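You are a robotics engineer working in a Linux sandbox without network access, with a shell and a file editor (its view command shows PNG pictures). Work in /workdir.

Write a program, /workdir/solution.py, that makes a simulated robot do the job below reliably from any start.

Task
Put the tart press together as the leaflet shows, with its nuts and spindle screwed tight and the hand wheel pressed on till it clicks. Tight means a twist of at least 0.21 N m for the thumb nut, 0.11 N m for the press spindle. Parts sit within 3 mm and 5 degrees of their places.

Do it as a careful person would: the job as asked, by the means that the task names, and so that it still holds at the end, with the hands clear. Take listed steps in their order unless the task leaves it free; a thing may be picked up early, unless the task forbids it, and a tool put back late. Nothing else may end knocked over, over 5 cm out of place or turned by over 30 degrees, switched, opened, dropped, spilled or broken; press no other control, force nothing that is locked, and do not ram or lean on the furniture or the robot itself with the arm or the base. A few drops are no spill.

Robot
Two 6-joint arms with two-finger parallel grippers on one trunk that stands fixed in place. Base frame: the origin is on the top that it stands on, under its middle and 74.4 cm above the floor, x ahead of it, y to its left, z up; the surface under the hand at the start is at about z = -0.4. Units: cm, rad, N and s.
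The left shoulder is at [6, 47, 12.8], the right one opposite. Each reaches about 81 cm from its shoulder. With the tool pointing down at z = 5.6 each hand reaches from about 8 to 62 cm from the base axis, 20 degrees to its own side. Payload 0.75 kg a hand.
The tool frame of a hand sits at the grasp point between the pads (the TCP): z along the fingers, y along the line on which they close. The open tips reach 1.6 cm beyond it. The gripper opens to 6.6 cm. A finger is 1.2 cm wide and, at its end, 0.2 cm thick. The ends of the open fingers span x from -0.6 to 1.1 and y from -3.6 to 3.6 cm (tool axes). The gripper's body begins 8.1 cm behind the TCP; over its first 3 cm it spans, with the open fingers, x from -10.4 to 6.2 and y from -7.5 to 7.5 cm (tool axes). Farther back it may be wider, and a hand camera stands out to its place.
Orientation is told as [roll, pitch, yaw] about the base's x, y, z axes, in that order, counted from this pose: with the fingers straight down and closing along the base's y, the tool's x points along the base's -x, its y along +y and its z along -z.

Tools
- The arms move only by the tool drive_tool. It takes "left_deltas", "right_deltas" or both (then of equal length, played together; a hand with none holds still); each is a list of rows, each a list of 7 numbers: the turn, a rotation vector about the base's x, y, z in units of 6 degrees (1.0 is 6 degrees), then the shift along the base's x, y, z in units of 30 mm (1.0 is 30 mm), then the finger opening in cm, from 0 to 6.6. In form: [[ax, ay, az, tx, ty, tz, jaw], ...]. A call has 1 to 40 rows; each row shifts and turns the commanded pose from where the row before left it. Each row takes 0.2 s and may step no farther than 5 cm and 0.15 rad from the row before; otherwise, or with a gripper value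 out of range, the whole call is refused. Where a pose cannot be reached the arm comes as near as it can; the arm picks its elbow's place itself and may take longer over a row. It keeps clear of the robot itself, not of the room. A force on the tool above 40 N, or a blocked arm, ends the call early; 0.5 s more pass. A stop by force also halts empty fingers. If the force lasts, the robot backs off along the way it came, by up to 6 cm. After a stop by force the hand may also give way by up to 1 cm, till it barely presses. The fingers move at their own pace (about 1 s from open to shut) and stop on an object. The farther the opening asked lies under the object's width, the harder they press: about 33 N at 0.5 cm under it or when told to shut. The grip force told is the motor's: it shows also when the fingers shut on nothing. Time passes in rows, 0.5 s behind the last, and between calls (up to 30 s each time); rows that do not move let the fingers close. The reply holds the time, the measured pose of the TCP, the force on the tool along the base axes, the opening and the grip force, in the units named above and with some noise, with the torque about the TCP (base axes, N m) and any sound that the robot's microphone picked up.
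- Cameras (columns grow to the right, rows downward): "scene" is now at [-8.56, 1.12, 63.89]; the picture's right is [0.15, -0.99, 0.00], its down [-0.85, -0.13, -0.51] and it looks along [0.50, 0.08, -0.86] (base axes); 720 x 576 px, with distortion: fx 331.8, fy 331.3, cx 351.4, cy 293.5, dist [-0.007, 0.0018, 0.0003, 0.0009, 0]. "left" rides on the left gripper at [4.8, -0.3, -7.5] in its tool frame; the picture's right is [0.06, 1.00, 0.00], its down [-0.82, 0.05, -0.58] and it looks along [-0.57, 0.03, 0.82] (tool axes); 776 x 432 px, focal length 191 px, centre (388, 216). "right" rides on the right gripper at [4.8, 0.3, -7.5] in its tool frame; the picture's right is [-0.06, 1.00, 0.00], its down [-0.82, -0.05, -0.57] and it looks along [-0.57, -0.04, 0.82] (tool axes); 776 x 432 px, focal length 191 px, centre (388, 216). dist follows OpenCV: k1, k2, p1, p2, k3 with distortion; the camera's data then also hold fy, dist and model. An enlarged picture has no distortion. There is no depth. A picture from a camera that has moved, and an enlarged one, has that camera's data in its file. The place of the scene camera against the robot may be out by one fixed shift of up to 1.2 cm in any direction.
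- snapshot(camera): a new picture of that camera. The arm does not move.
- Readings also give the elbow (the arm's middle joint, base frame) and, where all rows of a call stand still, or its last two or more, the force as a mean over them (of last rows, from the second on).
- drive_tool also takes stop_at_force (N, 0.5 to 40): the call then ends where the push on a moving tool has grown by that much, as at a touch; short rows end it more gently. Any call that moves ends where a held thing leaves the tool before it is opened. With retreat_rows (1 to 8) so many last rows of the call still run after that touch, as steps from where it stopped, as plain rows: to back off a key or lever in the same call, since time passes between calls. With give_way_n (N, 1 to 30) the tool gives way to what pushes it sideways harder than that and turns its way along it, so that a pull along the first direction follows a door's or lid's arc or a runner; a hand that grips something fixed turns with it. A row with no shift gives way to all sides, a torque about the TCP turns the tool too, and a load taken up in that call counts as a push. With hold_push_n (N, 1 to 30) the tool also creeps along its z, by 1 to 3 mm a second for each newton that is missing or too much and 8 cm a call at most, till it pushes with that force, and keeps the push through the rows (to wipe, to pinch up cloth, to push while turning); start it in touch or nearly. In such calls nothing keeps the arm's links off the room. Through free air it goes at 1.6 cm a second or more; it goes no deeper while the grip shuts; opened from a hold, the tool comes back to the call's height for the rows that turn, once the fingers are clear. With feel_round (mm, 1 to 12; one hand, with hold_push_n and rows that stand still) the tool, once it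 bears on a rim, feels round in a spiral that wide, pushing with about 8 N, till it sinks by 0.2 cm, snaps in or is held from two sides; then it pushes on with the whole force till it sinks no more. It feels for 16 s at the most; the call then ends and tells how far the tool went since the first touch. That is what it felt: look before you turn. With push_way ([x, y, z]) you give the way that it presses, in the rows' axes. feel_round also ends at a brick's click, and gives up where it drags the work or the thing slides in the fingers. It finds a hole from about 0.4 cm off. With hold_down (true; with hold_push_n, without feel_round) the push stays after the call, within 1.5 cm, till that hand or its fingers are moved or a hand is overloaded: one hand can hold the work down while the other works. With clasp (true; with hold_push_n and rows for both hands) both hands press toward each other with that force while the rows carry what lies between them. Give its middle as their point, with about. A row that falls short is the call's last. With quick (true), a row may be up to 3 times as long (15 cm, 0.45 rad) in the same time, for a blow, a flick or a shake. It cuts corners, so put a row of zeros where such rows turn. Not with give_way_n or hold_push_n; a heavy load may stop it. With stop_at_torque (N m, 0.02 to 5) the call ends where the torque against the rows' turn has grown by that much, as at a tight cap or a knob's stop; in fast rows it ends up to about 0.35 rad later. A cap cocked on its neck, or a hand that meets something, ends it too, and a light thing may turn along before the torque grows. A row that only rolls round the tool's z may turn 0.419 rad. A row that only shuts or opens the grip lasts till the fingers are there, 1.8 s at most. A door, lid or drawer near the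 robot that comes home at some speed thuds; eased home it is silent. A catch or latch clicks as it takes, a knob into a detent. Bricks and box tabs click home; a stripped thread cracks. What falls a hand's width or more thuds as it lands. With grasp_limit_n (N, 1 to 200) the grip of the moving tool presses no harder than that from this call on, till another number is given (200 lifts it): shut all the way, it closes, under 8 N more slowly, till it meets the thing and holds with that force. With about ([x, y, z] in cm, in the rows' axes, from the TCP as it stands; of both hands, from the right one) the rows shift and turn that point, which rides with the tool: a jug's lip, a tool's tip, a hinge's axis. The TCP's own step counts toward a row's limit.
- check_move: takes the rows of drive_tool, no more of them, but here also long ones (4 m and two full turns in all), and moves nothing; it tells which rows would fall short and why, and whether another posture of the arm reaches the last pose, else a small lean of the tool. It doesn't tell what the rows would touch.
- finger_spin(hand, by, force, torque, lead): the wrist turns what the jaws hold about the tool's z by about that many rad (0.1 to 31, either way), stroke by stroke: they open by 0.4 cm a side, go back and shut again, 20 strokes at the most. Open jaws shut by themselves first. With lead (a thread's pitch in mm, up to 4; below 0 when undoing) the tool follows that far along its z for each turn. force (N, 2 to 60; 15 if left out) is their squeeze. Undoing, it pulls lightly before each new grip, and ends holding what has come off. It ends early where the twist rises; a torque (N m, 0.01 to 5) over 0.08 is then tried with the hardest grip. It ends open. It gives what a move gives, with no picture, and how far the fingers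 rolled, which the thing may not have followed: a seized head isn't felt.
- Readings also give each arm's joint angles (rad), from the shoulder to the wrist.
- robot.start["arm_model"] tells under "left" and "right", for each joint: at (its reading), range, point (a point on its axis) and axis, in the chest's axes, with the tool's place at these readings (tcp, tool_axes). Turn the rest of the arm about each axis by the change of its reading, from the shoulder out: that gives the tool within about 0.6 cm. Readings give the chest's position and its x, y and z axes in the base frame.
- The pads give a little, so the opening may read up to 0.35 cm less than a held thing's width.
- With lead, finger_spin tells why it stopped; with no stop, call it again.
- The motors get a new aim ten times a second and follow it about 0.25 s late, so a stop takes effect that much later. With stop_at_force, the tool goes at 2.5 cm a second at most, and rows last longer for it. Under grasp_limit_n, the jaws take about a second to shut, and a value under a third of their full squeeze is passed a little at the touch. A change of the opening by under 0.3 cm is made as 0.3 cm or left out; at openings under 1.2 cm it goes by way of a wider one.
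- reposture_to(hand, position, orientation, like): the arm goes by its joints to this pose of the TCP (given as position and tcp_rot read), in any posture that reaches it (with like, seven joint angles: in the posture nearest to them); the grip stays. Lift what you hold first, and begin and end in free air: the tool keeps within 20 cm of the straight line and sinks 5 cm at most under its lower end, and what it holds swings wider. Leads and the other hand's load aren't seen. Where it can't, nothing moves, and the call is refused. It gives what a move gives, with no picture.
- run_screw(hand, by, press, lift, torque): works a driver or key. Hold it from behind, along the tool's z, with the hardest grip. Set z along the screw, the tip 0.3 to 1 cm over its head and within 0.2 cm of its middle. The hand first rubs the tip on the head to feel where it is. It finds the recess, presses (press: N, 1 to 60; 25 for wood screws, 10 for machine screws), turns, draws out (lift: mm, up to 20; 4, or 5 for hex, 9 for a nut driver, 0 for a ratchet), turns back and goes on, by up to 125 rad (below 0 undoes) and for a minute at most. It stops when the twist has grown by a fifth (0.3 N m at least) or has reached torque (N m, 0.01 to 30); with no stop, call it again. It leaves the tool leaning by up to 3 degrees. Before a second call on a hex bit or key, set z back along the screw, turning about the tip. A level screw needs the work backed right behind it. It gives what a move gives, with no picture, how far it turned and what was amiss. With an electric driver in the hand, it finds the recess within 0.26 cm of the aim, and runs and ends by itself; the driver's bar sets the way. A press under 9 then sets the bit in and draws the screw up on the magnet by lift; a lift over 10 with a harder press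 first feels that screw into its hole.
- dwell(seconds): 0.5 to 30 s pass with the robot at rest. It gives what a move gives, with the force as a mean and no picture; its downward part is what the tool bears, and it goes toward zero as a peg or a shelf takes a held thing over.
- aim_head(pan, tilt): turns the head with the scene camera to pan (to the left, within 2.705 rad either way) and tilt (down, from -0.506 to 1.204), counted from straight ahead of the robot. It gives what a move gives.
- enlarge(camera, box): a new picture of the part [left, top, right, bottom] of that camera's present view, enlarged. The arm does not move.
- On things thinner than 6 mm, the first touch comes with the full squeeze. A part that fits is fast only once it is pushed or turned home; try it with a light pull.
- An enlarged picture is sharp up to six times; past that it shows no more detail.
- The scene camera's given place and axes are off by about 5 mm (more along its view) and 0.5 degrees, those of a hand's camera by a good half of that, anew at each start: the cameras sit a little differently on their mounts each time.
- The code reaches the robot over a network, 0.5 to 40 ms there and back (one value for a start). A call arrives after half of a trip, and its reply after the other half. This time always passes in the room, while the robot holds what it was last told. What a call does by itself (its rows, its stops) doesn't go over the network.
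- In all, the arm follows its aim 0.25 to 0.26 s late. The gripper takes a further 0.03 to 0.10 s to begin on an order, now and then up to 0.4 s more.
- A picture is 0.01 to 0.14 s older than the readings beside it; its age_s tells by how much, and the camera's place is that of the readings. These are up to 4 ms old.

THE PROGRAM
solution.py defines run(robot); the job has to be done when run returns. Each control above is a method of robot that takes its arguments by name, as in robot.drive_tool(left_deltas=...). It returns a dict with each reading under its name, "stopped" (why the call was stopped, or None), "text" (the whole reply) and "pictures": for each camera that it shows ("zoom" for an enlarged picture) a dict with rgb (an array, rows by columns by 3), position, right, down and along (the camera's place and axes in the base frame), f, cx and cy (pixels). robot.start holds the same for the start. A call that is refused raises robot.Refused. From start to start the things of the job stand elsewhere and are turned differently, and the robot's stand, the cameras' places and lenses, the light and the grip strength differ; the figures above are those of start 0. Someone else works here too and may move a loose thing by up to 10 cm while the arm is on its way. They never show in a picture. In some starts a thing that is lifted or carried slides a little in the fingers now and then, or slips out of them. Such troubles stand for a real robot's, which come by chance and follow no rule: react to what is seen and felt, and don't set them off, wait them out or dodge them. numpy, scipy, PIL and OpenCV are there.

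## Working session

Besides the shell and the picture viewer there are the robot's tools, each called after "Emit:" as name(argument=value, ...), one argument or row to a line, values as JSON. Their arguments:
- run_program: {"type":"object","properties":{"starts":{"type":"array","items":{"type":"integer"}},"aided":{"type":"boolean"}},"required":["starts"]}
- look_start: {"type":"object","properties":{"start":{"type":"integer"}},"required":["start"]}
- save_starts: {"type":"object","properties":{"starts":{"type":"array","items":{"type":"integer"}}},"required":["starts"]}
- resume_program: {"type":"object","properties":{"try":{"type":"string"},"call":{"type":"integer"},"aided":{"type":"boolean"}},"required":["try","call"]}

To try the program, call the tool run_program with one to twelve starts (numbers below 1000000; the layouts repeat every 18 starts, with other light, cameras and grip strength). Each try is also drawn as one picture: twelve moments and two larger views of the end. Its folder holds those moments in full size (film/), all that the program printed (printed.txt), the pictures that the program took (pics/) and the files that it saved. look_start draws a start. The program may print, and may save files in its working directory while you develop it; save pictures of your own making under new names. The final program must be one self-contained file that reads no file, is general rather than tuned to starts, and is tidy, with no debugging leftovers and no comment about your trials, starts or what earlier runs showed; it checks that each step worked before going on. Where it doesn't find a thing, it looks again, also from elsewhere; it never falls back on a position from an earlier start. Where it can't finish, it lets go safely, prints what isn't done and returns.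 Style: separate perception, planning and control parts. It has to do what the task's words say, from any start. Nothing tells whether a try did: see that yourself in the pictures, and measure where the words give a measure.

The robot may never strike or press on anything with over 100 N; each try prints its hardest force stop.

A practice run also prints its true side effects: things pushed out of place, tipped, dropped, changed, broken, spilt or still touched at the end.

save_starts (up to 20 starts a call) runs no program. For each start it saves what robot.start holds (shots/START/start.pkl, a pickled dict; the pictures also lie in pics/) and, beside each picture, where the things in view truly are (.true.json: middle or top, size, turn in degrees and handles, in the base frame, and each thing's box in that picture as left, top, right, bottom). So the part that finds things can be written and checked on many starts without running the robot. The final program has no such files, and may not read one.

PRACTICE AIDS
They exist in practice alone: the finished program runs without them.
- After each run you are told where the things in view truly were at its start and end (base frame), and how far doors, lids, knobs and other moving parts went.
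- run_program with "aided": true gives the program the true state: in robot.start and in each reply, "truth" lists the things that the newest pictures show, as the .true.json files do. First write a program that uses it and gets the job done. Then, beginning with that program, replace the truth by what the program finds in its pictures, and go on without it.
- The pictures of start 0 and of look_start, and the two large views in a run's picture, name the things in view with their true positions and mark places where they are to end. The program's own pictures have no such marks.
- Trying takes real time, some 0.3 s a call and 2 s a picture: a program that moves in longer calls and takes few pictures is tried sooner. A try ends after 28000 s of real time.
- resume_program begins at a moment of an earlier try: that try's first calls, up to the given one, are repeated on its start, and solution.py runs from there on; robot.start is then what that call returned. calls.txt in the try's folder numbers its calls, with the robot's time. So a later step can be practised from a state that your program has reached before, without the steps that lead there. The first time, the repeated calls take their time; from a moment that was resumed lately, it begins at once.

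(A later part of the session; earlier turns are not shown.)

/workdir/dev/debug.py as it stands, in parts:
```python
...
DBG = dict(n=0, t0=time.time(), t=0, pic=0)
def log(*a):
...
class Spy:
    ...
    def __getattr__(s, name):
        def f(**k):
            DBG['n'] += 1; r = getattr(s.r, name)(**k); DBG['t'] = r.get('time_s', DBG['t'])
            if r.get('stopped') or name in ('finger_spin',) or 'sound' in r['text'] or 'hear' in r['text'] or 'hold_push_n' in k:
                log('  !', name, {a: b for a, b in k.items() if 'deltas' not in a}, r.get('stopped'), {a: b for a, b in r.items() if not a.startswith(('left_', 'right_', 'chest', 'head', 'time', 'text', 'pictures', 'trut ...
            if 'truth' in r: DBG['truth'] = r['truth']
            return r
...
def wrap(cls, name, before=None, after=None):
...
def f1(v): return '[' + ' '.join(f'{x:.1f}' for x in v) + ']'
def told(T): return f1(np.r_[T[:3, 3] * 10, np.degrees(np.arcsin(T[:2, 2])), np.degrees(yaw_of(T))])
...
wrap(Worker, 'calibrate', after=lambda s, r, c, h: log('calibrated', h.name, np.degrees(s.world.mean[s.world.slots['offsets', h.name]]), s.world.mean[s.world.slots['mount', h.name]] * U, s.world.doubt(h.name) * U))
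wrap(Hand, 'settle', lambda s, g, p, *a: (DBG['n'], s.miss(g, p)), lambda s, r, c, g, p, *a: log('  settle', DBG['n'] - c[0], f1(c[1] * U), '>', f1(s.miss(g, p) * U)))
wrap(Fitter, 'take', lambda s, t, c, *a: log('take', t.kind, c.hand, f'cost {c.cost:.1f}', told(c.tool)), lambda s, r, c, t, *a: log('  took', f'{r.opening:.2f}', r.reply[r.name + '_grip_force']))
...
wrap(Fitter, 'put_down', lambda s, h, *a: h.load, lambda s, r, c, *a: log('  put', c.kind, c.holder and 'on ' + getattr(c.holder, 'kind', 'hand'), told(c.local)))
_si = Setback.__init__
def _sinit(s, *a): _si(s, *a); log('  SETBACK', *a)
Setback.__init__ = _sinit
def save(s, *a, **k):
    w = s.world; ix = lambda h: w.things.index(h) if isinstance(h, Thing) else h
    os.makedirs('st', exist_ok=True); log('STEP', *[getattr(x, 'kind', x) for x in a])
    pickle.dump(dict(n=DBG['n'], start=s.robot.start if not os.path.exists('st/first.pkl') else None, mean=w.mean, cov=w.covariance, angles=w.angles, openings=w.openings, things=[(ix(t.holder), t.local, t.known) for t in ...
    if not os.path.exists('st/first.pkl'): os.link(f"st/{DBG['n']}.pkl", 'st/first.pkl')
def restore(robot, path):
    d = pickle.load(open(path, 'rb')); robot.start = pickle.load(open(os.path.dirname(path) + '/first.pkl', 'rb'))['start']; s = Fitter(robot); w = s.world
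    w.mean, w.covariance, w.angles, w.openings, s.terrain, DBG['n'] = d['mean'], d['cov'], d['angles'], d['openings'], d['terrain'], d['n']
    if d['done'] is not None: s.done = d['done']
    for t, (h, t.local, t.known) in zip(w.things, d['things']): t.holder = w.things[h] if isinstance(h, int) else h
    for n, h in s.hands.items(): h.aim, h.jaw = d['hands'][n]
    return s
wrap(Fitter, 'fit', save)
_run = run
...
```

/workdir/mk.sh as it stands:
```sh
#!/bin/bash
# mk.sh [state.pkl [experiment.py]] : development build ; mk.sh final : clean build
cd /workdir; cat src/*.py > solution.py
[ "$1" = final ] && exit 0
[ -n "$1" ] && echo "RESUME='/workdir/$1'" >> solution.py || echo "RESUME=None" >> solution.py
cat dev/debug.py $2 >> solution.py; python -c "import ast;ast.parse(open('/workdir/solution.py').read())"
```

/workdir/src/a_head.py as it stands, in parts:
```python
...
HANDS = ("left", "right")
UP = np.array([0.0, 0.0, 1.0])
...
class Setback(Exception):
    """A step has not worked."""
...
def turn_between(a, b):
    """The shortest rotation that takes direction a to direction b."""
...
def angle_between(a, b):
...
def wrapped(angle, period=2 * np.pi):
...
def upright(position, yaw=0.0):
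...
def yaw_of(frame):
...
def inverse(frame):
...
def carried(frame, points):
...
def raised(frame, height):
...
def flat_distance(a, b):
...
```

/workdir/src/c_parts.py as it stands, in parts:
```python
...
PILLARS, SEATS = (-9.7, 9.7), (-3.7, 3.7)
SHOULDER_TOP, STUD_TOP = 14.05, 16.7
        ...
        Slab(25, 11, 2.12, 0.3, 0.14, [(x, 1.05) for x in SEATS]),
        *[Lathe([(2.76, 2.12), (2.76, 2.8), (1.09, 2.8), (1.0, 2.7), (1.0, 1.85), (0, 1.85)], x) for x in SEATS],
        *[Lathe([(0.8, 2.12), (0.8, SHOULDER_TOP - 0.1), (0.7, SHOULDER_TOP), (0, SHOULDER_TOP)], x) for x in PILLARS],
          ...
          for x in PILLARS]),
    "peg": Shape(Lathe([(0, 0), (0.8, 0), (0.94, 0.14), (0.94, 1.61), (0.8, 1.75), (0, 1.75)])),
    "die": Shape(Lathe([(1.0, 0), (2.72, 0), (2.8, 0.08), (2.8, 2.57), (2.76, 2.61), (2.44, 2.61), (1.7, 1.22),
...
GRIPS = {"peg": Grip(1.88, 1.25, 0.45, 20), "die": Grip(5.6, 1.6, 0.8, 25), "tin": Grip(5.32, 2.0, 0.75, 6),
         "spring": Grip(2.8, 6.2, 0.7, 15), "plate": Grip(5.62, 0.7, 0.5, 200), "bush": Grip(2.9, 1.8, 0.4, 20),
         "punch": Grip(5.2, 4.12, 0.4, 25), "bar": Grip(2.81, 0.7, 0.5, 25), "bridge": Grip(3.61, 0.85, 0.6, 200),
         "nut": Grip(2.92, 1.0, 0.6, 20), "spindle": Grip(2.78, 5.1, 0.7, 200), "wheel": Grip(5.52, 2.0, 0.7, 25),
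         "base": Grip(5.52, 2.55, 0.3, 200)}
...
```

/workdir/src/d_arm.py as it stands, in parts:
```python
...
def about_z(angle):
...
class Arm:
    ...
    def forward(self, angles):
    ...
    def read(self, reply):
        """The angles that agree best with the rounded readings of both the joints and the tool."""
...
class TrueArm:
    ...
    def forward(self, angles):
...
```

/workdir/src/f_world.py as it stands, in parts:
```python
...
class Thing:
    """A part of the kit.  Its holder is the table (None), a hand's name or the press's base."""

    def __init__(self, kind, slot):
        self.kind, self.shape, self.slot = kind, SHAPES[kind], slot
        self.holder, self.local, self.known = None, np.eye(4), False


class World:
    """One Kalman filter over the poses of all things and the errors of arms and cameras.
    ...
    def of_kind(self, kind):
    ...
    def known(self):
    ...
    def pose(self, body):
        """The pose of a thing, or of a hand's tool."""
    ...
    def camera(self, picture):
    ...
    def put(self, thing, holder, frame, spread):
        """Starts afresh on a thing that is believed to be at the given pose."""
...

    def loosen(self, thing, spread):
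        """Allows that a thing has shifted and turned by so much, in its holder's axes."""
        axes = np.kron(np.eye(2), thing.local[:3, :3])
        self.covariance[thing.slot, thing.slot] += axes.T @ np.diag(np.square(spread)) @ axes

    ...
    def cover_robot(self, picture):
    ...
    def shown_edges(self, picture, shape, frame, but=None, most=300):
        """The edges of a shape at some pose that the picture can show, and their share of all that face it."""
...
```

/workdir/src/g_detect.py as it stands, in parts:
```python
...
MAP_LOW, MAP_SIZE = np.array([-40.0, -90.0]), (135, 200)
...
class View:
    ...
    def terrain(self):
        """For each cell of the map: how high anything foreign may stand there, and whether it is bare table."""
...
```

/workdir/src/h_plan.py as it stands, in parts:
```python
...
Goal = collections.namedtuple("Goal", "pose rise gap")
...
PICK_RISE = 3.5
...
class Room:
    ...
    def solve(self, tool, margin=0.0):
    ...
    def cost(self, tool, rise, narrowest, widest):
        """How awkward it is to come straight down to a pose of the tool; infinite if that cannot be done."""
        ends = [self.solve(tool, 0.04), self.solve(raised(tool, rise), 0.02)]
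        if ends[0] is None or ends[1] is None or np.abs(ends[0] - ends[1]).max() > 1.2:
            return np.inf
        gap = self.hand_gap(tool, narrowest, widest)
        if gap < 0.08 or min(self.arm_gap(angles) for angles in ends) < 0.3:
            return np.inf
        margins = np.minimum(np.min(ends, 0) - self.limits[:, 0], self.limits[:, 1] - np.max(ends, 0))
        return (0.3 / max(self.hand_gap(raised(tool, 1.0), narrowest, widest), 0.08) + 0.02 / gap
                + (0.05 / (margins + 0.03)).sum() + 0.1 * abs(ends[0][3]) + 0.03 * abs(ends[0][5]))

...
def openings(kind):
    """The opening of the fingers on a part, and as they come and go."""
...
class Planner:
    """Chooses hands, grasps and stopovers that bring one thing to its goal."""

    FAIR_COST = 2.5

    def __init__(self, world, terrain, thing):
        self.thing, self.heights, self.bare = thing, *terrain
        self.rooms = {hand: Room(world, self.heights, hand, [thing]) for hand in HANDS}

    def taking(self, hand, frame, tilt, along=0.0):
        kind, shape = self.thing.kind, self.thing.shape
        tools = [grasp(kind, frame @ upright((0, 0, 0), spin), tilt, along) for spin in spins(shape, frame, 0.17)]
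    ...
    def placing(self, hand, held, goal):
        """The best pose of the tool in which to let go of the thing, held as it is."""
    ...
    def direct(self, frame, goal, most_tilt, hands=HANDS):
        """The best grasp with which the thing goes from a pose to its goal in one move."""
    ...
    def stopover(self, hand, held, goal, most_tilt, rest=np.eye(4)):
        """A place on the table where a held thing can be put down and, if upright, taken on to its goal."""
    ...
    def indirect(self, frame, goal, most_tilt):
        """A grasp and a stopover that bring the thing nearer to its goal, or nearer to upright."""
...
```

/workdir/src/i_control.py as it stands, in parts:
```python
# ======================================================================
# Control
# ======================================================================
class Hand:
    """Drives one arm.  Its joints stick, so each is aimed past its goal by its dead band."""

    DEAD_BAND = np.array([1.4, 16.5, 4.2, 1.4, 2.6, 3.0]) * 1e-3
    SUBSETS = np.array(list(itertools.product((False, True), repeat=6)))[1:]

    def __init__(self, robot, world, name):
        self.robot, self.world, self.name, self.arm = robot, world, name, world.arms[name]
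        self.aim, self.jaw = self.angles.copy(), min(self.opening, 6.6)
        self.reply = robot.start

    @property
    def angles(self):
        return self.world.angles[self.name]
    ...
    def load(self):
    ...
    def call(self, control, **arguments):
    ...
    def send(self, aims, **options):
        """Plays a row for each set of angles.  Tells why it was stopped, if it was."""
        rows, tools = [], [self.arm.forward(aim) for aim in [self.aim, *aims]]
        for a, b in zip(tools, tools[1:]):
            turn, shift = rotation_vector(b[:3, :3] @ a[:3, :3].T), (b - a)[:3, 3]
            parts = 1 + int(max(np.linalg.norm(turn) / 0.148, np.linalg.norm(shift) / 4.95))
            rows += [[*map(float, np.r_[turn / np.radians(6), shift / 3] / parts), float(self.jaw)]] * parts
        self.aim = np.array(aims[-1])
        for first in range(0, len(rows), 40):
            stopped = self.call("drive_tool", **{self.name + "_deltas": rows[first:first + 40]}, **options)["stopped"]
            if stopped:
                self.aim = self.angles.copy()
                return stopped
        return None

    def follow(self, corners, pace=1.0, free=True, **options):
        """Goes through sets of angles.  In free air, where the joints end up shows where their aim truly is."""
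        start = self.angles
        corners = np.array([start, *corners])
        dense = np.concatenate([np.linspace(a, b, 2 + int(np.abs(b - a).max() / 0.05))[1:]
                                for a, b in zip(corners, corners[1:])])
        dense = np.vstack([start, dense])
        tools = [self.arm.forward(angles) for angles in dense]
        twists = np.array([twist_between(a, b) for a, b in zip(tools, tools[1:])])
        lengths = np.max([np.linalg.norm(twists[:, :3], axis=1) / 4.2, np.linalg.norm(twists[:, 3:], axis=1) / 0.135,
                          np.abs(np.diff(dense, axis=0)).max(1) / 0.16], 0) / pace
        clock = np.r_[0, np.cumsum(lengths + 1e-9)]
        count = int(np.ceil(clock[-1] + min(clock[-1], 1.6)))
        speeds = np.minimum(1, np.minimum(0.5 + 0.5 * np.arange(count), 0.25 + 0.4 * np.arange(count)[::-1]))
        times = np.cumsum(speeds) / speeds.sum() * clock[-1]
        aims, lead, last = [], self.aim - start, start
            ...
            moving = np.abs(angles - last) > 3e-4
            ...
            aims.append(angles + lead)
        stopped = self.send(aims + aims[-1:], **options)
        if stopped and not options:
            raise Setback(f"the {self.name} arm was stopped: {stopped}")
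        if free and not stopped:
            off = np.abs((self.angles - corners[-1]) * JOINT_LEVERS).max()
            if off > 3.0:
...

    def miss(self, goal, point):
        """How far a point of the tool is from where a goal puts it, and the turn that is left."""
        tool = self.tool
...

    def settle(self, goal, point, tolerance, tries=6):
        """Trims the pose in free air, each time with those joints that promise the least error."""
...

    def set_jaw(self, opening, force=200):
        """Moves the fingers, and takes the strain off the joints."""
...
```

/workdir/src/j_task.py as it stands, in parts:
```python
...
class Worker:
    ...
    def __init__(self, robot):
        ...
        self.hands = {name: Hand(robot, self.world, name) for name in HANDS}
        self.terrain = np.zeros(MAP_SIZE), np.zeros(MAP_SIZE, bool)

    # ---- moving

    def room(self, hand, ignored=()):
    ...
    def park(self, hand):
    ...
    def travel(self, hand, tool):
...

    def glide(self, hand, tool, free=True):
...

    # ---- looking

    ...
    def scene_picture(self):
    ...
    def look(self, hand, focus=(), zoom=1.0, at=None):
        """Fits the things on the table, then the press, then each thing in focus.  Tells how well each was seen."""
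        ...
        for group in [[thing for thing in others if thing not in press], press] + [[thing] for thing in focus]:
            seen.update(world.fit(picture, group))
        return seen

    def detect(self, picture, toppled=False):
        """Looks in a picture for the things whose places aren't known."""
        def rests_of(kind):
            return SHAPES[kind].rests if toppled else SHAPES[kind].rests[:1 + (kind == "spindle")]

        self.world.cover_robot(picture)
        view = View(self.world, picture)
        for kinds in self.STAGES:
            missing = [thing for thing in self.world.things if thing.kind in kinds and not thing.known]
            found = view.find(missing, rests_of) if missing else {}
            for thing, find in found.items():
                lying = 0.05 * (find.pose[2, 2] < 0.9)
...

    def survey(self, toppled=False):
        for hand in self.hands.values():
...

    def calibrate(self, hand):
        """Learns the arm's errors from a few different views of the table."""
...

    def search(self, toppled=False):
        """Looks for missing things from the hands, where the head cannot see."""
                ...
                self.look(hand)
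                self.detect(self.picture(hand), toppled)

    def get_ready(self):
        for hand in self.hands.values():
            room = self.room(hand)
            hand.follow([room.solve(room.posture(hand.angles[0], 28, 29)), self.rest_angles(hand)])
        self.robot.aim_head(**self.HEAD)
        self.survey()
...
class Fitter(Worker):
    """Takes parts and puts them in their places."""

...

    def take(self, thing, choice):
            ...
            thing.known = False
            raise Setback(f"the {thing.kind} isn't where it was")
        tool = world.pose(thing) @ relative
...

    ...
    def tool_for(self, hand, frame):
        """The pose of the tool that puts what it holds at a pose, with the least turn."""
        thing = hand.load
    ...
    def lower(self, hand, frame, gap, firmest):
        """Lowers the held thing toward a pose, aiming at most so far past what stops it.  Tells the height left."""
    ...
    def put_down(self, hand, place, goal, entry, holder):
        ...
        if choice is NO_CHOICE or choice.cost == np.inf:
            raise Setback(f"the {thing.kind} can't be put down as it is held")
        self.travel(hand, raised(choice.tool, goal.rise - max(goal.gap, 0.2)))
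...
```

```bash
cd /workdir
python - <<'E'
p='/workdir/src/i_control.py'; s=open(p).read()
a=s.index('    def settle('); b=s.index('    def set_jaw(')
s=s[:a]+'''    def nudge(self, shift, turn=0.0):
        """Shifts the aim a little and turns it about the vertical, which is finer than aiming the joints anew."""
        aim = self.arm.forward(self.aim)
        angles = self.arm.solve(pose(aim[:3, 3] + shift, about_z(turn) @ aim[:3, :3]))
        if angles is None:
            raise Setback(f"the {self.name} arm reaches no farther")
        self.send([angles] * 2)

'''+s[b:]
s=s.replace('''    SUBSETS = np.array(list(itertools.product((False, True), repeat=6)))[1:]
''','')
s=s.replace('''        """Plays a row for each set of angles.  Tells why it was stopped, if it was."""''','''        """Plays a row for each set of angles."""''')
s=s.replace('''                return stopped
        return None
''','''                raise Setback(f"the {self.name} arm was {stopped}")
''')
s=s.replace("pace=1.0, free=True, **options):","pace=1.0, free=True):")
s=s.replace('''                          np.abs(np.diff(dense, axis=0)).max(1) / 0.16], 0) / pace
''','''                          np.abs(np.diff(dense, axis=0)).max(1) / 0.16], 0) / pace
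        stretched = np.abs(np.diff(dense[:, 1:3], axis=0)).max(1) / (0.16 * np.clip(dense[1:, 2] - self.arm.kink, 0.3, 2) ** 2)
''').replace("np.cumsum(lengths + 1e-9)","np.cumsum(np.maximum(lengths, stretched) + 1e-9)")
s=s.replace('''        stopped = self.send(aims + aims[-1:], **options)
        if stopped and not options:
            raise Setback(f"the {self.name} arm was stopped: {stopped}")
        if free and not stopped:
''','''        self.send(aims + aims[-1:])
        if free:
''').replace('''        return stopped

    def miss''','''
    def miss''')
open(p,'w').write(s)
p='/workdir/src/c_parts.py'; s=open(p).read()
s=s.replace("(1.0, 1.85), (0, 1.85)","(1.0, 2.2), (0, 2.2)").replace("(0.94, 1.61), (0.8, 1.75), (0, 1.75)","(0.94, 1.64), (0.8, 1.78), (0, 1.78)")
open(p,'w').write(s)
p='/workdir/src/f_world.py'; s=open(p).read()
s=s.replace('''Its holder is the table (None), a hand's name or the press's base."""''','''Its holder is the table (None), a hand's name or the base; its place is where it is fitted."""''')
s=s.replace("self.holder, self.local, self.known = None, np.eye(4), False","self.holder, self.local, self.known, self.place = None, np.eye(4), False, None")
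s=s.replace('''    def loosen(self''','''    def forget(self, thing):
        thing.holder, thing.known, thing.place = None, False, None

    def loosen(self''')
open(p,'w').write(s)
p='/workdir/src/h_plan.py'; s=open(p).read()
s=s.replace('''+ 0.1 * abs(ends[0][3]) + 0.03 * abs(ends[0][5]))''','''+ 2.0 * max(0.45 - (np.min(ends, 0) - self.limits[:, 0])[2], 0)
                + 0.1 * abs(ends[0][3]) + 0.03 * abs(ends[0][5]))''')
open(p,'w').write(s)

p='/workdir/src/j_task.py'; s=open(p).read()
s=s[:s.index('# ======================================================================\n# Handling parts')]
a=s.index('    # ---- looking'); 
s=s[:a]+'''    def descend(self, hand, tool, point, height, steer=0.7, firmest=0.45):
        """Brings a point of the tool down to a height over where a pose puts it, or till it has aimed so far past
        what stops it.  On the way it steers by a share of its error.  Tells the height reached."""
        miss, push = hand.miss(tool, point), 0.0
        for _ in range(80):
            left = -miss[2] - height
            if left < 0.08 or push > firmest:
                break
            if left > 1.6 and not push:
                stride = left - 1.1 if steer else min(left - 1.1, 1.3)
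                self.glide(hand, raised(tool, -miss[2] - stride), steer > 0)
            else:
                stride = 0.28 if push else min(left, 0.28)
                hand.nudge((*steer * miss[:2], -stride), steer * miss[5] * (abs(miss[5]) > 0.006))
            before, miss = miss, hand.miss(tool, point)
            sunk = miss[2] - before[2]
            push = push + stride - sunk if sunk < 0.35 * stride else 0.0
        return -miss[2]

'''+s[a:]
s=s.replace('''            seen.update(world.fit(picture, group))
        return seen
''','''            seen.update(world.fit(picture, group))
        self.note_absences(picture, {thing: seen[thing] for thing in others if thing in seen})
        return seen

    def note_absences(self, picture, seen):
        """Forgets the loose things that a picture ought to show plainly, but doesn't."""
        for thing, met in seen.items():
            if met < World.SEEN and thing.holder is None and thing.kind != "leaflet":
                edges, share = self.world.shown_edges(picture, thing.shape, self.world.pose(thing), thing)
                distance = np.linalg.norm((self.world.pose(thing) - self.world.camera(picture))[:3, 3])
                if share > 0.6 and thing.shape.bound * picture.focal / distance > 10:
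                    self.world.forget(thing)
                    self.in_doubt = True
''').replace("edges, share = self.world.shown_edges(picture, thing.shape, self.world.pose(thing), thing)\n                distance","share = self.world.shown_edges(picture, thing.shape, self.world.pose(thing), thing)[1]\n                distance")
s=s.replace('''np.zeros(MAP_SIZE, bool)
''','''np.zeros(MAP_SIZE, bool)
        self.in_doubt = False
''')
a=s.index('    def survey('); b=s.index('    def calibrate(')
s=s[:a]+'''    def survey(self):
        """Looks over the whole table from the head."""
        for hand in self.hands.values():
            if not hand.load:
                self.park(hand)
        picture = self.scene_picture()
        self.world.cover_robot(picture)
        loose = [thing for thing in self.world.known() if thing.holder is None]
        self.note_absences(picture, self.world.fit(picture, loose, most=len(loose)))
        self.detect(picture)
        self.terrain = self.detect(picture, toppled=bool(loose)).terrain()

'''+s[b:]
s=s.replace('''                self.detect(self.picture(hand), toppled)
''','''                self.detect(self.picture(hand), toppled)

    def take_stock(self):
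        self.survey()
        self.search(toppled=True)
        self.in_doubt = False
''')
open(p,'w').write(s)
E
git init -q . 2>/dev/null; printf 'runs\nshots\nstart0\n*.pkl\n' > .gitignore
mv src/j_task.py src/j_work.py
cat > src/k_task.py <<'E'
# ======================================================================
# The job
# ======================================================================

# A step of the leaflet: the part, its places along the base, and the kind of thing that guides it.  Then the heights
# of its foot: when it is home, where it meets its guide, from where it comes straight down, and how far above home
# it is let go because the hand can go no lower.
Step = collections.namedtuple("Step", "kind places guide foot entry clear gap")
STEPS = (Step("peg", SEATS, "base", 2.2, 2.8, 2.8, 0),
         Step("die", SEATS, "peg", 2.8, 4.0, 5.4, 0),
         Step("tin", SEATS, "die", 4.02, 4.6, 5.4, 0.3),
         Step("spring", PILLARS, "base", 2.12, SHOULDER_TOP, STUD_TOP, 1.0),
         Step("plate", (0,), "base", 9.05, SHOULDER_TOP, STUD_TOP, 0),
         Step("bush", PILLARS, "base", 9.05, SHOULDER_TOP, STUD_TOP, 0),
         Step("punch", SEATS, "plate", 6.73, 8.8, 10.3, 0),
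         Step("bar", (0,), "punch", 11.25, 12.23, 12.3, 0),
         Step("bridge", (0,), "base", SHOULDER_TOP, STUD_TOP, STUD_TOP, 0))


class Fitter(Worker):
    """Takes parts and puts them in their places."""

    MOST_TILT = 0.45
    FAIR_COST = 2.9
    CLEARLY = 0.62

    # ---- taking

    def sees(self, hand, thing, *spreads):
        """Looks closely at a thing, allowing for each of the spreads in turn till it is seen."""
        for spread in spreads:
            before = thing.local
            self.world.loosen(thing, np.multiply(spread, (1, 1, 1, 1, 1, thing.local[2, 2] < 0.9 or not thing.shape.round)))
            middle = carried(self.world.pose(thing), thing.shape.middle)
            if self.look(hand, [thing], 1.6 if thing.shape.bound < 4 else 1.15, middle).get(thing, 0) > self.CLEARLY:
                return True
            thing.local = before
        return False

    def lose(self, thing, reason):
        self.world.forget(thing)
        self.in_doubt = True
        raise Setback(f"the {thing.kind} {reason}")

    def grip(self, thing, choice):
        hand, world = self.hands[choice.hand], self.world
        width, hand.jaw = openings(thing.kind)
        relative = inverse(world.pose(thing)) @ choice.tool
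        self.travel(hand, raised(choice.tool, PICK_RISE))
        if not self.sees(hand, thing, (0.15, 0.15, 0.02, 0.005, 0.005, 0.02)):
            self.lose(thing, "isn't where it was")
        if self.in_doubt:
            raise Setback(f"something near the {thing.kind} has moved")
        if self.descend(hand, world.pose(thing) @ relative, UP, 0.0) > 0.3:
            self.lose(thing, "isn't free to be gripped")
        hand.set_jaw(0.0, GRIPS[thing.kind].force)
        if not width - 0.6 < hand.opening < width + 0.25:
            self.lose(thing, "was missed by the fingers")
        held = inverse(hand.tool) @ world.pose(thing)
        held[1, 3] -= carried(held, UP * GRIPS[thing.kind].height)[1]
        world.put(thing, hand.name, hand.tool @ held, (0.08, 0.04, 0.05, 0.02, 0.02, 0.02))
        return hand

    def take(self, thing, choice):
        hand = self.grip(thing, choice)
        self.glide(hand, raised(hand.tool, PICK_RISE))
        self.check_hold(hand)

    def check_hold(self, hand):
        """Finds how the held thing sits in the fingers."""
        if not self.sees(hand, hand.load, (0.1, 0.02, 0.1, 0.01, 0.04, 0.01), (0.4, 0.03, 0.4, 0.02, 0.15, 0.02)):
            raise Setback(f"the {hand.load.kind} can't be made out in the fingers")

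    # ---- putting down

    def tool_for(self, hand, frame):
        """The pose of the tool that puts what it holds at a pose, with the least turn."""
        thing = hand.load
        now = self.world.pose(thing)
        if thing.shape.round:
            frame = pose(frame[:3, 3], turn_between(now[:3, 2], frame[:3, 2]) @ now[:3, :3])
        elif frame[:3, 0] @ now[:3, 0] < 0:
            frame = frame @ upright((0, 0, 0), np.pi)
        return frame @ inverse(thing.local)

    def bring_over(self, hand, goal):
        """Carries the held thing to where it can come straight down on a goal."""
        thing = hand.load
        for _ in range(3):
            held, gap = thing.local, max(goal.gap, 0.2)
            choice = Planner(self.world, self.terrain, thing).placing(hand.name, held, goal._replace(gap=gap))
            if choice.cost == np.inf:
                raise Setback(f"the {thing.kind} can't be put down as it is held")
            self.travel(hand, raised(choice.tool, goal.rise - gap))
            self.check_hold(hand)
            if np.abs(carried(held, thing.shape.skin) - carried(thing.local, thing.shape.skin)).max() < 0.4:
                return

    def insert(self, hand, goal_now, entry):
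        """Lines the held thing up just above the height at which it meets its guide, and lowers it home."""
        thing = hand.load
        for attempt in range(4):
            self.descend(hand, self.tool_for(hand, goal_now().pose), thing.local[:3, 3], entry + 0.9)
            self.check_hold(hand)
            goal, foot = goal_now(), thing.local[:3, 3]
            tool = self.tool_for(hand, goal.pose)
            if np.abs(hand.miss(tool, foot) * (4, 4, 0, 40, 40, 50)).max() > 1:
                self.glide(hand, raised(tool, entry + 1.6))
                self.glide(hand, raised(tool, entry + 1.0))
            self.descend(hand, tool, foot, entry)
            left = self.descend(hand, tool, foot, goal.gap or -0.6, 0.0, 0.45 + 0.3 * attempt) - goal.gap
            self.world.loosen(self.world.base, (0.08, 0.08, 0, 0, 0, 0.008))
            if left < 0.25:
                return
            self.glide(hand, raised(hand.tool, entry + 1.6 - left - goal.gap), free=False)
        raise Setback(f"the {thing.kind} doesn't go home")

    def release(self, hand, holder, gap=0.0):
        """Lets go, and looks where the thing has come to rest."""
        thing, world = hand.load, self.world
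        world.put(thing, holder, raised(world.pose(thing), -gap), np.zeros(6))
        hand.set_jaw(openings(thing.kind)[1])
        self.glide(hand, raised(hand.tool, PICK_RISE))
        if not self.sees(hand, thing, (0.12, 0.12, 0.15, 0.03, 0.03, 0.02), (0.5, 0.5, 0.6, 0.12, 0.12, 0.05)):
            self.lose(thing, "isn't where it was put")

    def put_down(self, hand, stop):
        self.bring_over(hand, stop)
        if self.in_doubt:
            raise Setback("something on the table has moved")
        self.descend(hand, self.tool_for(hand, stop.pose), hand.load.local[:3, 3], 0.6)
        self.descend(hand, self.tool_for(hand, stop.pose), hand.load.local[:3, 3], -0.6, 0.0, 0.3)
        self.release(hand, None)

    # ---- the leaflet's steps

    def goal(self, step, x):
        """Where a part belongs, given where its guides truly are."""
        offsets = [thing.local[:2, 3] - (thing.place, 0) for thing in self.world.of_kind(step.guide)
                   if thing.place is not None and abs(thing.place - x) < 4]
        place = np.r_[np.mean(offsets or [(0, 0)], 0) + (x, 0), step.foot]
        return Goal(self.world.pose(self.world.base) @ pose(place), step.clear - step.foot + 2.0, step.gap)

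    def fit(self, hand, step, x):
        thing, world = hand.load, self.world
        self.bring_over(hand, self.goal(step, x))
        self.insert(hand, functools.partial(self.goal, step, x), step.entry - step.foot)
        self.release(hand, world.base, step.gap)
        if step.clear == STUD_TOP:
            self.glide(hand, raised(hand.tool, max(STUD_TOP + 3 - hand.tool[2, 3], 0)))
        turn = 0.0 if thing.shape.round else wrapped(yaw_of(thing.local), np.pi)
        if (np.linalg.norm(thing.local[:3, 3] - (x, 0, step.foot)) > 0.3
                or max(angle_between(thing.local[:3, 2], UP), abs(turn)) > np.radians(5)):
            raise Setback(f"the {thing.kind} doesn't sit in its place")
        thing.place = x

    def advance(self, step, x):
        """Does the next thing that brings a part toward a place."""
        if self.in_doubt:
            self.take_stock()
        world, goal = self.world, self.goal(step, x)
        things = [thing for thing in world.of_kind(step.kind) if thing.known and thing.place is None]
        if not things or not world.base.known:
            self.in_doubt = True
            raise Setback(f"no {step.kind if world.base.known else 'base'} is to be seen")
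        thing = min(things, key=lambda thing: (thing.holder not in HANDS,
                                               flat_distance(world.pose(thing)[:3, 3], goal.pose[:3, 3])))
        planner = Planner(world, self.terrain, thing)
        if thing.holder not in HANDS:
            self.take(thing, planner.first_grasp(world.pose(thing), goal, self.MOST_TILT))
        hand = self.hands[thing.holder]
        stop = planner.next_stop(hand.name, thing.local, goal, self.MOST_TILT)
        if stop is goal:
            self.fit(hand, step, x)
        else:
            self.put_down(hand, stop)

    def recover(self):
        """Frees the hands after a setback."""
        for hand in self.hands.values():
            if hand.load:
                hand.call("dwell", seconds=1.5)
                if hand.opening < 0.5:
                    self.world.forget(hand.load)
                    self.in_doubt = True
            if not hand.load and hand.jaw == 0:
                hand.set_jaw(min(hand.opening + 1.3, 6.6))
            if hand.tool[2, 3] < STUD_TOP + 3:
                self.glide(hand, raised(hand.tool, 2.5))

    def accomplish(self, step, x):
        for _ in range(10):
            try:
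                self.advance(step, x)
            except Setback as setback:
                print(f"Setback: {setback}.")
                with contextlib.suppress(Setback):
                    self.recover()
            if any(thing.place == x for thing in self.world.of_kind(step.kind)):
                return True
        return False

    def assemble(self):
        for step in STEPS:
            for x in step.places:
                if not any(thing.place == x for thing in self.world.of_kind(step.kind)) and not self.accomplish(step, x):
                    return


def run(robot):
    fitter = Fitter(robot)
    fitter.get_ready()
    fitter.assemble()
E
python - <<'E'
p='/workdir/src/h_plan.py'; s=open(p).read()
s=s.replace("FAIR_COST = 2.5","FAIR_COST = 2.9")
s=s.rstrip('\n')+'''

    def first_grasp(self, frame, goal, most_tilt):
        """The grasp to begin with: for a single move, unless that is awkward and a stopover is to be had."""
        choice = self.direct(frame, goal, most_tilt)
        if choice.cost > self.FAIR_COST:
            taking, stop = self.indirect(frame, goal, most_tilt)
            if stop and (choice.cost == np.inf or self.direct(stop.pose, goal, most_tilt).cost < choice.cost - 0.8):
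                return taking
        if choice.cost == np.inf:
            raise Setback(f"no grasp suits the {self.thing.kind}")
        return choice

    def next_stop(self, hand, held, goal, most_tilt):
        """Where a held thing goes next: to its goal, or to a stopover."""
        tilt = angle_between(held[:3, 2], -UP)
        cost = self.placing(hand, held, goal._replace(gap=max(goal.gap, 0.2))).cost + 3 * tilt
        if tilt > most_tilt + 0.15:
            cost = np.inf
        if cost > self.FAIR_COST - 0.4:
            for rest in self.thing.shape.rests:
                stop = self.stopover(hand, held, goal, most_tilt, rest)
                if stop and (cost == np.inf or self.direct(stop.pose, goal, most_tilt).cost < cost - 0.4):
                    return stop
                if cost < np.inf:
                    break
        if cost == np.inf:
            raise Setback(f"there is no place for the {self.thing.kind} as it is held")
        return goal


'''
open(p,'w').write(s)
p='/workdir/dev/debug.py'; s=open(p).read()
a=s.index("wrap(Hand, 'settle'"); b=s.index("_si = Setback")
s=s[:a]+'''wrap(Worker, 'descend', lambda s, *a: DBG['n'], lambda s, r, c, h, t, p, z, *a: log('  desc', DBG['n'] - c, f'to {z:.2f} got {r:.2f}', f1((h.miss(t, p) * U)[[0, 1, 3, 4, 5]]), f1(h.reply[h.name + '_ft_force'])))
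wrap(Fitter, 'grip', lambda s, t, c, *a: log('take', t.kind, c.hand, f'cost {c.cost:.1f}', told(c.tool), f1(s.room(s.hands[c.hand]).solve(c.tool))), lambda s, r, c, t, *a: log('  took', f'{r.opening:.2f}', r.reply[r.name + '_grip_force']))
wrap(Fitter, 'release', lambda s, h, *a: h.load, lambda s, r, c, *a: log('put', c.kind, c.holder and 'on ' + getattr(c.holder, 'kind', 'hand'), told(c.local)))
wrap(World, 'forget', lambda s, t: log('FORGET', t.kind, told(s.pose(t))))
'''+s[b:]
s=s.replace("log('  SETBACK'","log('SETBACK'").replace("t.local, t.known) for t in w.things]","t.local, t.known, t.place) for t in w.things]").replace("(h, t.local, t.known) in zip","(h, t.local, t.known, t.place) in zip").replace("wrap(Fitter, 'fit', save)","wrap(Fitter, 'accomplish', save)\nwrap(Fitter, 'assemble', after=lambda s, *a: save(s))")
s=s.replace("log('  !', name","log('!', name").replace("'left_', 'right_',","'left', 'right',")
open(p,'w').write(s)
E
./mk.sh; git add -A >/dev/null; git commit -qm a
```

```text
bash: git: command not found
bash: git: command not found
```

Emit:
run_program(
  starts=[0,13,4],
)

```text
start 0: the program ran to its end; ended at 786 s after 659 calls; force stops 0; side effects: none; picture: runs/017_start0/film.png
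truly, at the start (base frame, cm): tart press base middle [39.3, 13.4, 7.9], turned -93.0 degrees; centring peg middle [48.9, 22.4, 0.4], turned 146.0 degrees; cup die middle [25.4, -15.6, 0.9], turned 173.0 degrees; fluted tart tin middle [47.6, -21.2, 0.6], turned -179.0 degrees; pillar spring middle [50.8, -14.0, 3.1], turned 16.0 degrees; guide bush middle [20.6, 16.3, 0.7], turned 64.0 degrees; shell punch middle [34.9, -15.5, 2.3], turned -53.0 degrees; centring peg middle [41.4, -6.4, 0.4], turned -138.0 degrees; cup die middle [25.7, 6.0, 0.9], turned 112.0 degrees; fluted tart tin middle [49.2, -1.5, 0.6], turned 118.0 degrees; pillar spring middle [27.5, -22.5, 3.1], turned 85.0 degrees; guide bush middle [17.6, 7.3, 0.7], turned 20.0 degrees; shell punch middle [9.9, -28.0, 2.3], turned 97.0 degrees; punch plate middle [16.9, 26.2, 0.2], turned 160.0 degrees; pressure bar middle [47.8, 37.3, 0.2], turned 132.0 degrees; press bridge middle [38.1, 40.4, 0.8], turned -89.0 degrees
truly, at the end (base frame, cm): tart press base middle [39.3, 13.4, 7.9], turned -93.0 degrees; centring peg middle [39.1, 9.6, 2.7], turned -139.0 degrees; cup die middle [39.5, 17.0, 3.7], turned -155.0 degrees; fluted tart tin middle [39.2, 9.6, 4.6], turned -110.0 degrees; pillar spring middle [50.8, -14.0, 3.1], turned 16.0 degrees; guide bush middle [20.6, 16.3, 0.7], turned 64.0 degrees; shell punch middle [34.9, -15.5, 2.3], turned -53.0 degrees; centring peg middle [39.5, 17.1, 2.6], turned -150.0 degrees; cup die middle [39.2, 9.6, 3.7], turned -132.0 degrees; fluted tart tin middle [2.8, 12.9, 0.6], turned -133.0 degrees; pillar spring middle [27.5, -22.5, 3.1], turned 85.0 degrees; guide bush middle [17.6, 7.3, 0.7], turned 20.0 degrees; shell punch middle [9.9, -28.0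, 2.3], turned 97.0 degrees; punch plate middle [16.9, 26.2, 0.2], turned 160.0 degrees; pressure bar middle [47.8, 37.3, 0.2], turned 132.0 degrees; press bridge middle [38.1, 40.4, 0.8], turned -89.0 degrees
Setback: the right arm was stopped in row 6 (right hand): the held thing left the tool; the commanded pose is now the measured one.

start 13: the program ran to its end; ended at 200 s after 150 calls; force stops 0; side effects: none; picture: runs/017_start13/film.png
truly, at the start (base frame, cm): tart press base middle [39.1, 21.2, 7.7], turned -94.0 degrees; centring peg middle [48.0, 15.1, 0.2], turned -74.0 degrees; cup die middle [7.9, -10.3, 0.6], turned 159.0 degrees; fluted tart tin middle [33.1, 1.9, 0.4], turned -88.0 degrees; pillar spring middle [24.9, -16.4, 2.8], turned -90.0 degrees; guide bush middle [37.3, -8.3, 0.4], turned 158.0 degrees; shell punch middle [51.1, 25.4, 2.1], turned -167.0 degrees; centring peg middle [28.1, 11.7, 0.2], turned -112.0 degrees; cup die middle [17.3, 11.3, 0.6], turned -1.0 degrees; fluted tart tin middle [23.6, 18.8, 0.4], turned 72.0 degrees; pillar spring middle [29.5, -6.9, 2.8], turned -23.0 degrees; guide bush middle [29.5, 30.0, 0.4], turned -147.0 degrees; shell punch middle [46.7, -5.0, 2.1], turned -15.0 degrees; punch plate middle [21.2, 62.0, -0.1], turned -12.0 degrees; pressure bar middle [61.1, 54.7, -0.1], turned -95.0 degrees; press bridge middle [39.2, 51.5, 0.5], turned -94.0 degrees
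truly, at the end (base frame, cm): tart press base middle [39.1, 21.2, 7.7], turned -94.0 degrees; centring peg middle [38.8, 17.5, 2.4], turned 12.0 degrees; cup die middle [7.9, -10.3, 0.6], turned 159.0 degrees; fluted tart tin middle [33.1, 1.9, 0.4], turned -88.0 degrees; pillar spring middle [24.9, -16.4, 2.8], turned -90.0 degrees; guide bush middle [37.3, -8.3, 0.4], turned 158.0 degrees; shell punch middle [51.1, 25.4, 2.1], turned -167.0 degrees; centring peg middle [39.3, 24.9, 2.4], turned -110.0 degrees; cup die middle [38.8, 17.5, 3.4], turned 114.0 degrees; fluted tart tin middle [23.6, 18.8, 0.4], turned 72.0 degrees; pillar spring middle [29.5, -6.9, 2.8], turned -23.0 degrees; guide bush middle [29.5, 30.0, 0.4], turned -147.0 degrees; shell punch middle [46.7, -5.0, 2.1], turned -15.0 degrees; punch plate middle [21.2, 62.0, -0.1], turned -12.0 degrees; pressure bar middle [61.1, 54.7, -0.1], turned -95.0 degrees; press bridge middle [39.2, 51.5, 0.5], turned -94.0 degrees
Setback: the die isn't free to be gripped.
Setback: no free way for the left arm.
Setback: no free way for the left arm.
Setback: no free way for the left arm.
Setback: no free way for the left arm.
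Setback: no free way for the left arm.
Setback: no free way for the left arm.
Setback: no free way for the left arm.
Setback: no free way for the left arm.
Setback: no free way for the left arm.

start 4: the program ran to its end; ended at 642 s after 490 calls; force stops 0; side effects: none; picture: runs/017_start4/film.png
truly, at the start (base frame, cm): tart press base middle [38.3, 36.7, 7.5], turned -88.0 degrees; centring peg middle [19.9, 37.3, 0.0], turned 23.0 degrees; cup die middle [49.0, 13.7, 0.5], turned -90.0 degrees; fluted tart tin middle [21.1, 10.7, 0.2], turned -9.0 degrees; pillar spring middle [34.4, 19.8, 2.7], turned 44.0 degrees; guide bush middle [34.9, 6.9, 0.3], turned -171.0 degrees; shell punch middle [61.2, 1.4, 1.9], turned -24.0 degrees; centring peg middle [48.4, 30.7, 0.0], turned -4.0 degrees; cup die middle [36.3, -7.3, 0.5], turned 159.0 degrees; fluted tart tin middle [47.8, -7.2, 0.2], turned -168.0 degrees; pillar spring middle [10.8, 19.0, 2.7], turned -27.0 degrees; guide bush middle [19.9, 29.7, 0.3], turned -7.0 degrees; shell punch middle [49.7, 4.5, 1.9], turned 147.0 degrees; punch plate middle [20.9, 73.9, -0.2], turned 54.0 degrees; pressure bar middle [44.5, 57.8, -0.2], turned -69.0 degrees; press bridge middle [35.5, 65.2, 0.4], turned -90.0 degrees
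truly, at the end (base frame, cm): tart press base middle [38.3, 36.7, 7.5], turned -88.0 degrees; cup die middle [38.5, 33.0, 3.3], turned 2.0 degrees; fluted tart tin middle [38.5, 33.0, 4.2], turned 9.0 degrees; pillar spring middle [38.6, 27.1, 4.9], turned 70.0 degrees; guide bush middle [34.9, 6.9, 0.3], turned -171.0 degrees; shell punch middle [61.2, 1.4, 1.9], turned -24.0 degrees; centring peg middle [38.5, 33.0, 2.2], turned -179.0 degrees; cup die middle [38.0, 40.4, 3.3], turned -55.0 degrees; fluted tart tin middle [38.0, 40.4, 4.2], turned 44.0 degrees; pillar spring middle [37.8, 46.5, 4.9], turned 43.0 degrees; guide bush middle [19.9, 29.7, 0.3], turned -7.0 degrees; shell punch middle [49.7, 4.5, 1.9], turned 147.0 degrees; punch plate middle [38.1, 36.8, 9.0], turned -88.0 degrees; pressure bar middle [44.5, 57.8, -0.2], turned -69.0 degrees; press bridge middle [35.5, 65.2, 0.4], turned -90.0 degrees; thumb nut middle [40.9, 18.3, 0.0], turned -64.0 degrees
Setback: the peg isn't where it was.
Setback: the die isn't free to be gripped.
Setback: no grasp suits the bush.
Setback: no grasp suits the bush.
Setback: no grasp suits the bush.
Setback: no grasp suits the bush.
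Setback: no grasp suits the bush.
Setback: no grasp suits the bush.
Setback: no grasp suits the bush.
Setback: no grasp suits the bush.
Setback: no grasp suits the bush.
Setback: no grasp suits the bush.
```

```bash
cd /workdir; mkdir -p bak; cp -r src bak/src017; grep -v '^[0-9|]*   ' runs/017_start0/log.txt | tail -n +4 | cut -c1-170; tail -32 runs/017_start13/log.txt | head -24 | cut -c1-200
```

```text
30|60 calibrated left [ 0.56 -0.72  0.03 -1.81  0.06 -1.59] [ 0.22  0.05  3.54 -0.08  0.19 -0.37] [2.16 2.4  0.37 0.1  0.11 0.23]
30|60 STEP peg -3.7
30|60 take peg left cost 1.1 [491.2 222.8 24.2 0.0 0.0 151.1] [-0.5 0.6 1.4 0.0 1.2 0.0]
65|98 put peg on base [-37.6 0.0 23.2 0.0 0.2 -9.6]
65|98 STEP peg 3.7
65|98 take peg right cost 0.5 [415.0 -63.1 24.2 0.0 0.0 -131.3] [0.9 0.8 1.1 -0.0 1.3 -0.0]
94|143 put peg None [120.1 2.3 2.0 0.3 0.0 -4.1]
94|143 take peg left cost 1.0 [122.0 0.7 26.2 -0.3 -0.0 137.3] [-1.4 0.5 1.5 0.0 1.1 -0.7]
133|188 put peg on base [37.3 0.0 20.0 1.3 -0.7 -101.6]
133|188 STEP die -3.7
133|188 take die left cost 1.0 [258.0 58.4 24.2 0.0 0.0 112.4] [-1.1 0.5 1.6 0.0 1.1 0.1]
176|235 put die on base [-38.1 -0.1 28.0 -0.1 -1.4 30.0]
176|235 STEP die 3.7
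176|235 take die right cost 0.4 [255.8 -153.3 24.2 0.0 0.0 -111.7] [1.0 0.3 2.0 -0.0 0.9 -0.2]
187|259 ! drive_tool {} stopped in row 6 (right hand): the held thing left the tool; the commanded pose is now the measured one {} 
187|259 SETBACK the right arm was stopped in row 6 (right hand): the held thing left the tool; the commanded pose is now the measured one
188|261 FORGET die [254.9 -156.0 32.9 0.4 0.5 -0.0]
198|268 detect scene missing [] new die[25.3 -15.8]
198|268 detect scene missing [] new
198|268 take die right cost 0.4 [254.1 -155.6 24.2 0.0 0.0 -111.9] [1.0 0.3 2.0 -0.0 0.9 -0.2]
223|300 put die None [139.6 -8.1 0.4 0.0 0.4 9.8]
223|300 take die left cost 0.9 [140.2 -10.4 24.7 -0.0 -0.4 102.6] [-1.4 0.6 1.4 0.0 1.1 -0.0]
258|343 put die on base [37.1 -0.3 28.0 0.2 -0.1 -53.2]
258|343 STEP tin -3.7
258|343 take tin right cost 0.5 [491.2 -16.5 28.9 17.4 19.9 -131.3] [0.8 0.8 1.1 0.0 0.8 -0.1]
288|389 put tin None [137.9 -8.6 -1.2 0.3 -0.7 96.9]
288|389 take tin left cost 1.1 [138.5 -11.3 27.4 -0.3 0.7 102.0] [-1.4 0.6 1.4 0.0 1.2 -0.0]
318|430 put tin None [29.7 128.4 -3.3 -0.2 0.3 117.1]
318|430 take tin right cost 0.4 [477.4 -209.9 29.0 7.8 4.4 -150.8] [0.6 0.5 1.6 -0.0 0.9 0.0]
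345|470 put tin None [139.5 -7.9 0.1 0.1 -0.2 48.6]
345|470 take tin left cost 1.1 [140.1 -10.4 28.8 -0.1 0.2 102.4] [-1.4 0.6 1.4 0.0 1.2 -0.0]
374|507 put tin on base [-37.5 -0.7 40.3 0.8 0.2 -19.4]
374|507 STEP tin 3.7
374|507 take tin left cost 1.1 [30.9 126.5 25.4 0.2 -0.3 122.1] [-1.7 0.2 2.1 0.0 0.9 -0.6]
402|536 put tin None [30.7 127.8 -3.3 -0.4 0.8 117.4]
402|536 take tin left cost 1.1 [31.9 126.1 25.4 0.4 -0.8 122.5] [-1.7 0.2 2.1 0.0 0.9 -0.6]
431|565 put tin None [30.1 128.4 -3.1 -0.4 -0.1 117.3]
431|565 take tin left cost 1.1 [31.3 126.2 25.6 0.4 0.1 122.4] [-1.7 0.2 2.1 0.0 0.9 -0.6]
460|593 put tin None [30.5 129.0 -3.5 -0.2 0.8 117.2]
460|593 take tin left cost 1.1 [31.8 127.3 25.2 0.2 -0.8 122.3] [-1.7 0.2 2.1 0.0 0.9 -0.6]
488|620 put tin None [30.4 128.5 -3.8 -0.5 0.5 117.2]
488|620 take tin left cost 1.1 [31.5 126.6 25.0 0.5 -0.5 122.3] [-1.7 0.2 2.1 0.0 0.9 -0.6]
516|647 put tin None [30.0 128.7 -3.3 -0.5 0.0 117.0]
516|647 take tin left cost 1.1 [31.1 126.6 25.4 0.5 -0.0 122.1] [-1.7 0.2 2.1 0.0 0.9 -0.6]
545|674 put tin None [30.5 129.2 -3.7 -0.2 0.3 116.9]
545|674 take tin left cost 1.1 [31.7 127.3 25.0 0.2 -0.3 121.9] [-1.7 0.2 2.1 0.0 0.9 -0.6]
575|704 put tin None [29.7 128.8 -5.3 -0.7 0.7 116.8]
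575|704 take tin left cost 1.1 [30.7 127.0 23.4 0.7 -0.7 121.9] [-1.7 0.2 2.1 0.1 0.9 -0.6]
603|731 put tin None [28.9 127.8 -3.8 -0.3 0.2 117.2]
603|731 take tin left cost 1.1 [30.0 125.8 24.9 0.3 -0.2 122.3] [-1.7 0.2 2.1 0.0 0.9 -0.6]
632|759 put tin None [30.1 127.6 -3.4 -0.2 0.4 117.1]
632|759 take tin left cost 1.1 [31.3 125.6 25.4 0.2 -0.4 122.2] [-1.7 0.2 2.1 0.0 0.9 -0.6]
659|786 put tin None [30.2 128.8 -3.3 -0.6 0.1 116.6]
659|786 STEP
659|786 END real 719 cpu 66
125|168   desc 6 to 1.20 got 1.24 [0.2 0.6 1.0 1.1 0.1] [0.9 -2.8 2.2]
130|173   desc 5 to -0.60 got -0.00 [0.1 0.3 0.5 0.3 -0.1] [-2.1 1.2 8.0]
134|176   look tool [0.2 0.1 -0.1 0.0 -0.0 -0.0] base 0.79 [-0.0 -0.0 -0.0] die 0.85 [-0.0 0.6 0.7 1.3 -1.2 0.0]
134|176 put die on base [-37.4 0.1 28.7 0.1 -1.3 29.5]
134|176 STEP die 3.7
134|176 take die left cost 1.7 [76.1 -103.6 24.5 0.5 -12.0 92.6] [-1.5 0.8 1.2 -0.0 1.0 0.0]
136|183   look tool [0.4 0.1 1.3 -0.1 0.1 0.0] base 0.00 [-0.1 0.0 -0.0] die 0.83 [-0.5 -0.2 0.1 -0.1 0.0 0.0]
141|188   desc 5 to 0.00 got 0.58 [0.6 1.1 0.7 -0.2 0.3] [1.1 -14.5 0.0]
141|188 FORGET die [75.5 -103.1 0.1 0.0 0.1 -0.1]
141|188 SETBACK the die isn't free to be gripped
150|200 detect scene missing [] new die[7.6 -10.3]
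150|200 detect scene missing [] new
150|200 take die left cost 1.7 [76.4 -103.6 24.5 0.5 -12.0 92.6] [-1.5 0.7 1.2 -0.0 1.0 0.0]
150|200 SETBACK no free way for the left arm
150|200 take die left cost 1.7 [76.4 -103.6 24.5 0.5 -12.0 92.6] [-1.5 0.7 1.2 -0.0 1.0 0.0]
150|200 SETBACK no free way for the left arm
150|200 take die left cost 1.7 [76.4 -103.6 24.5 0.5 -12.0 92.6] [-1.5 0.7 1.2 -0.0 1.0 0.0]
150|200 SETBACK no free way for the left arm
150|200 take die left cost 1.7 [76.4 -103.6 24.5 0.5 -12.0 92.6] [-1.5 0.7 1.2 -0.0 1.0 0.0]
150|200 SETBACK no free way for the left arm
150|200 take die left cost 1.7 [76.4 -103.6 24.5 0.5 -12.0 92.6] [-1.5 0.7 1.2 -0.0 1.0 0.0]
150|200 SETBACK no free way for the left arm
150|200 take die left cost 1.7 [76.4 -103.6 24.5 0.5 -12.0 92.6] [-1.5 0.7 1.2 -0.0 1.0 0.0]
150|200 SETBACK no free way for the left arm
```

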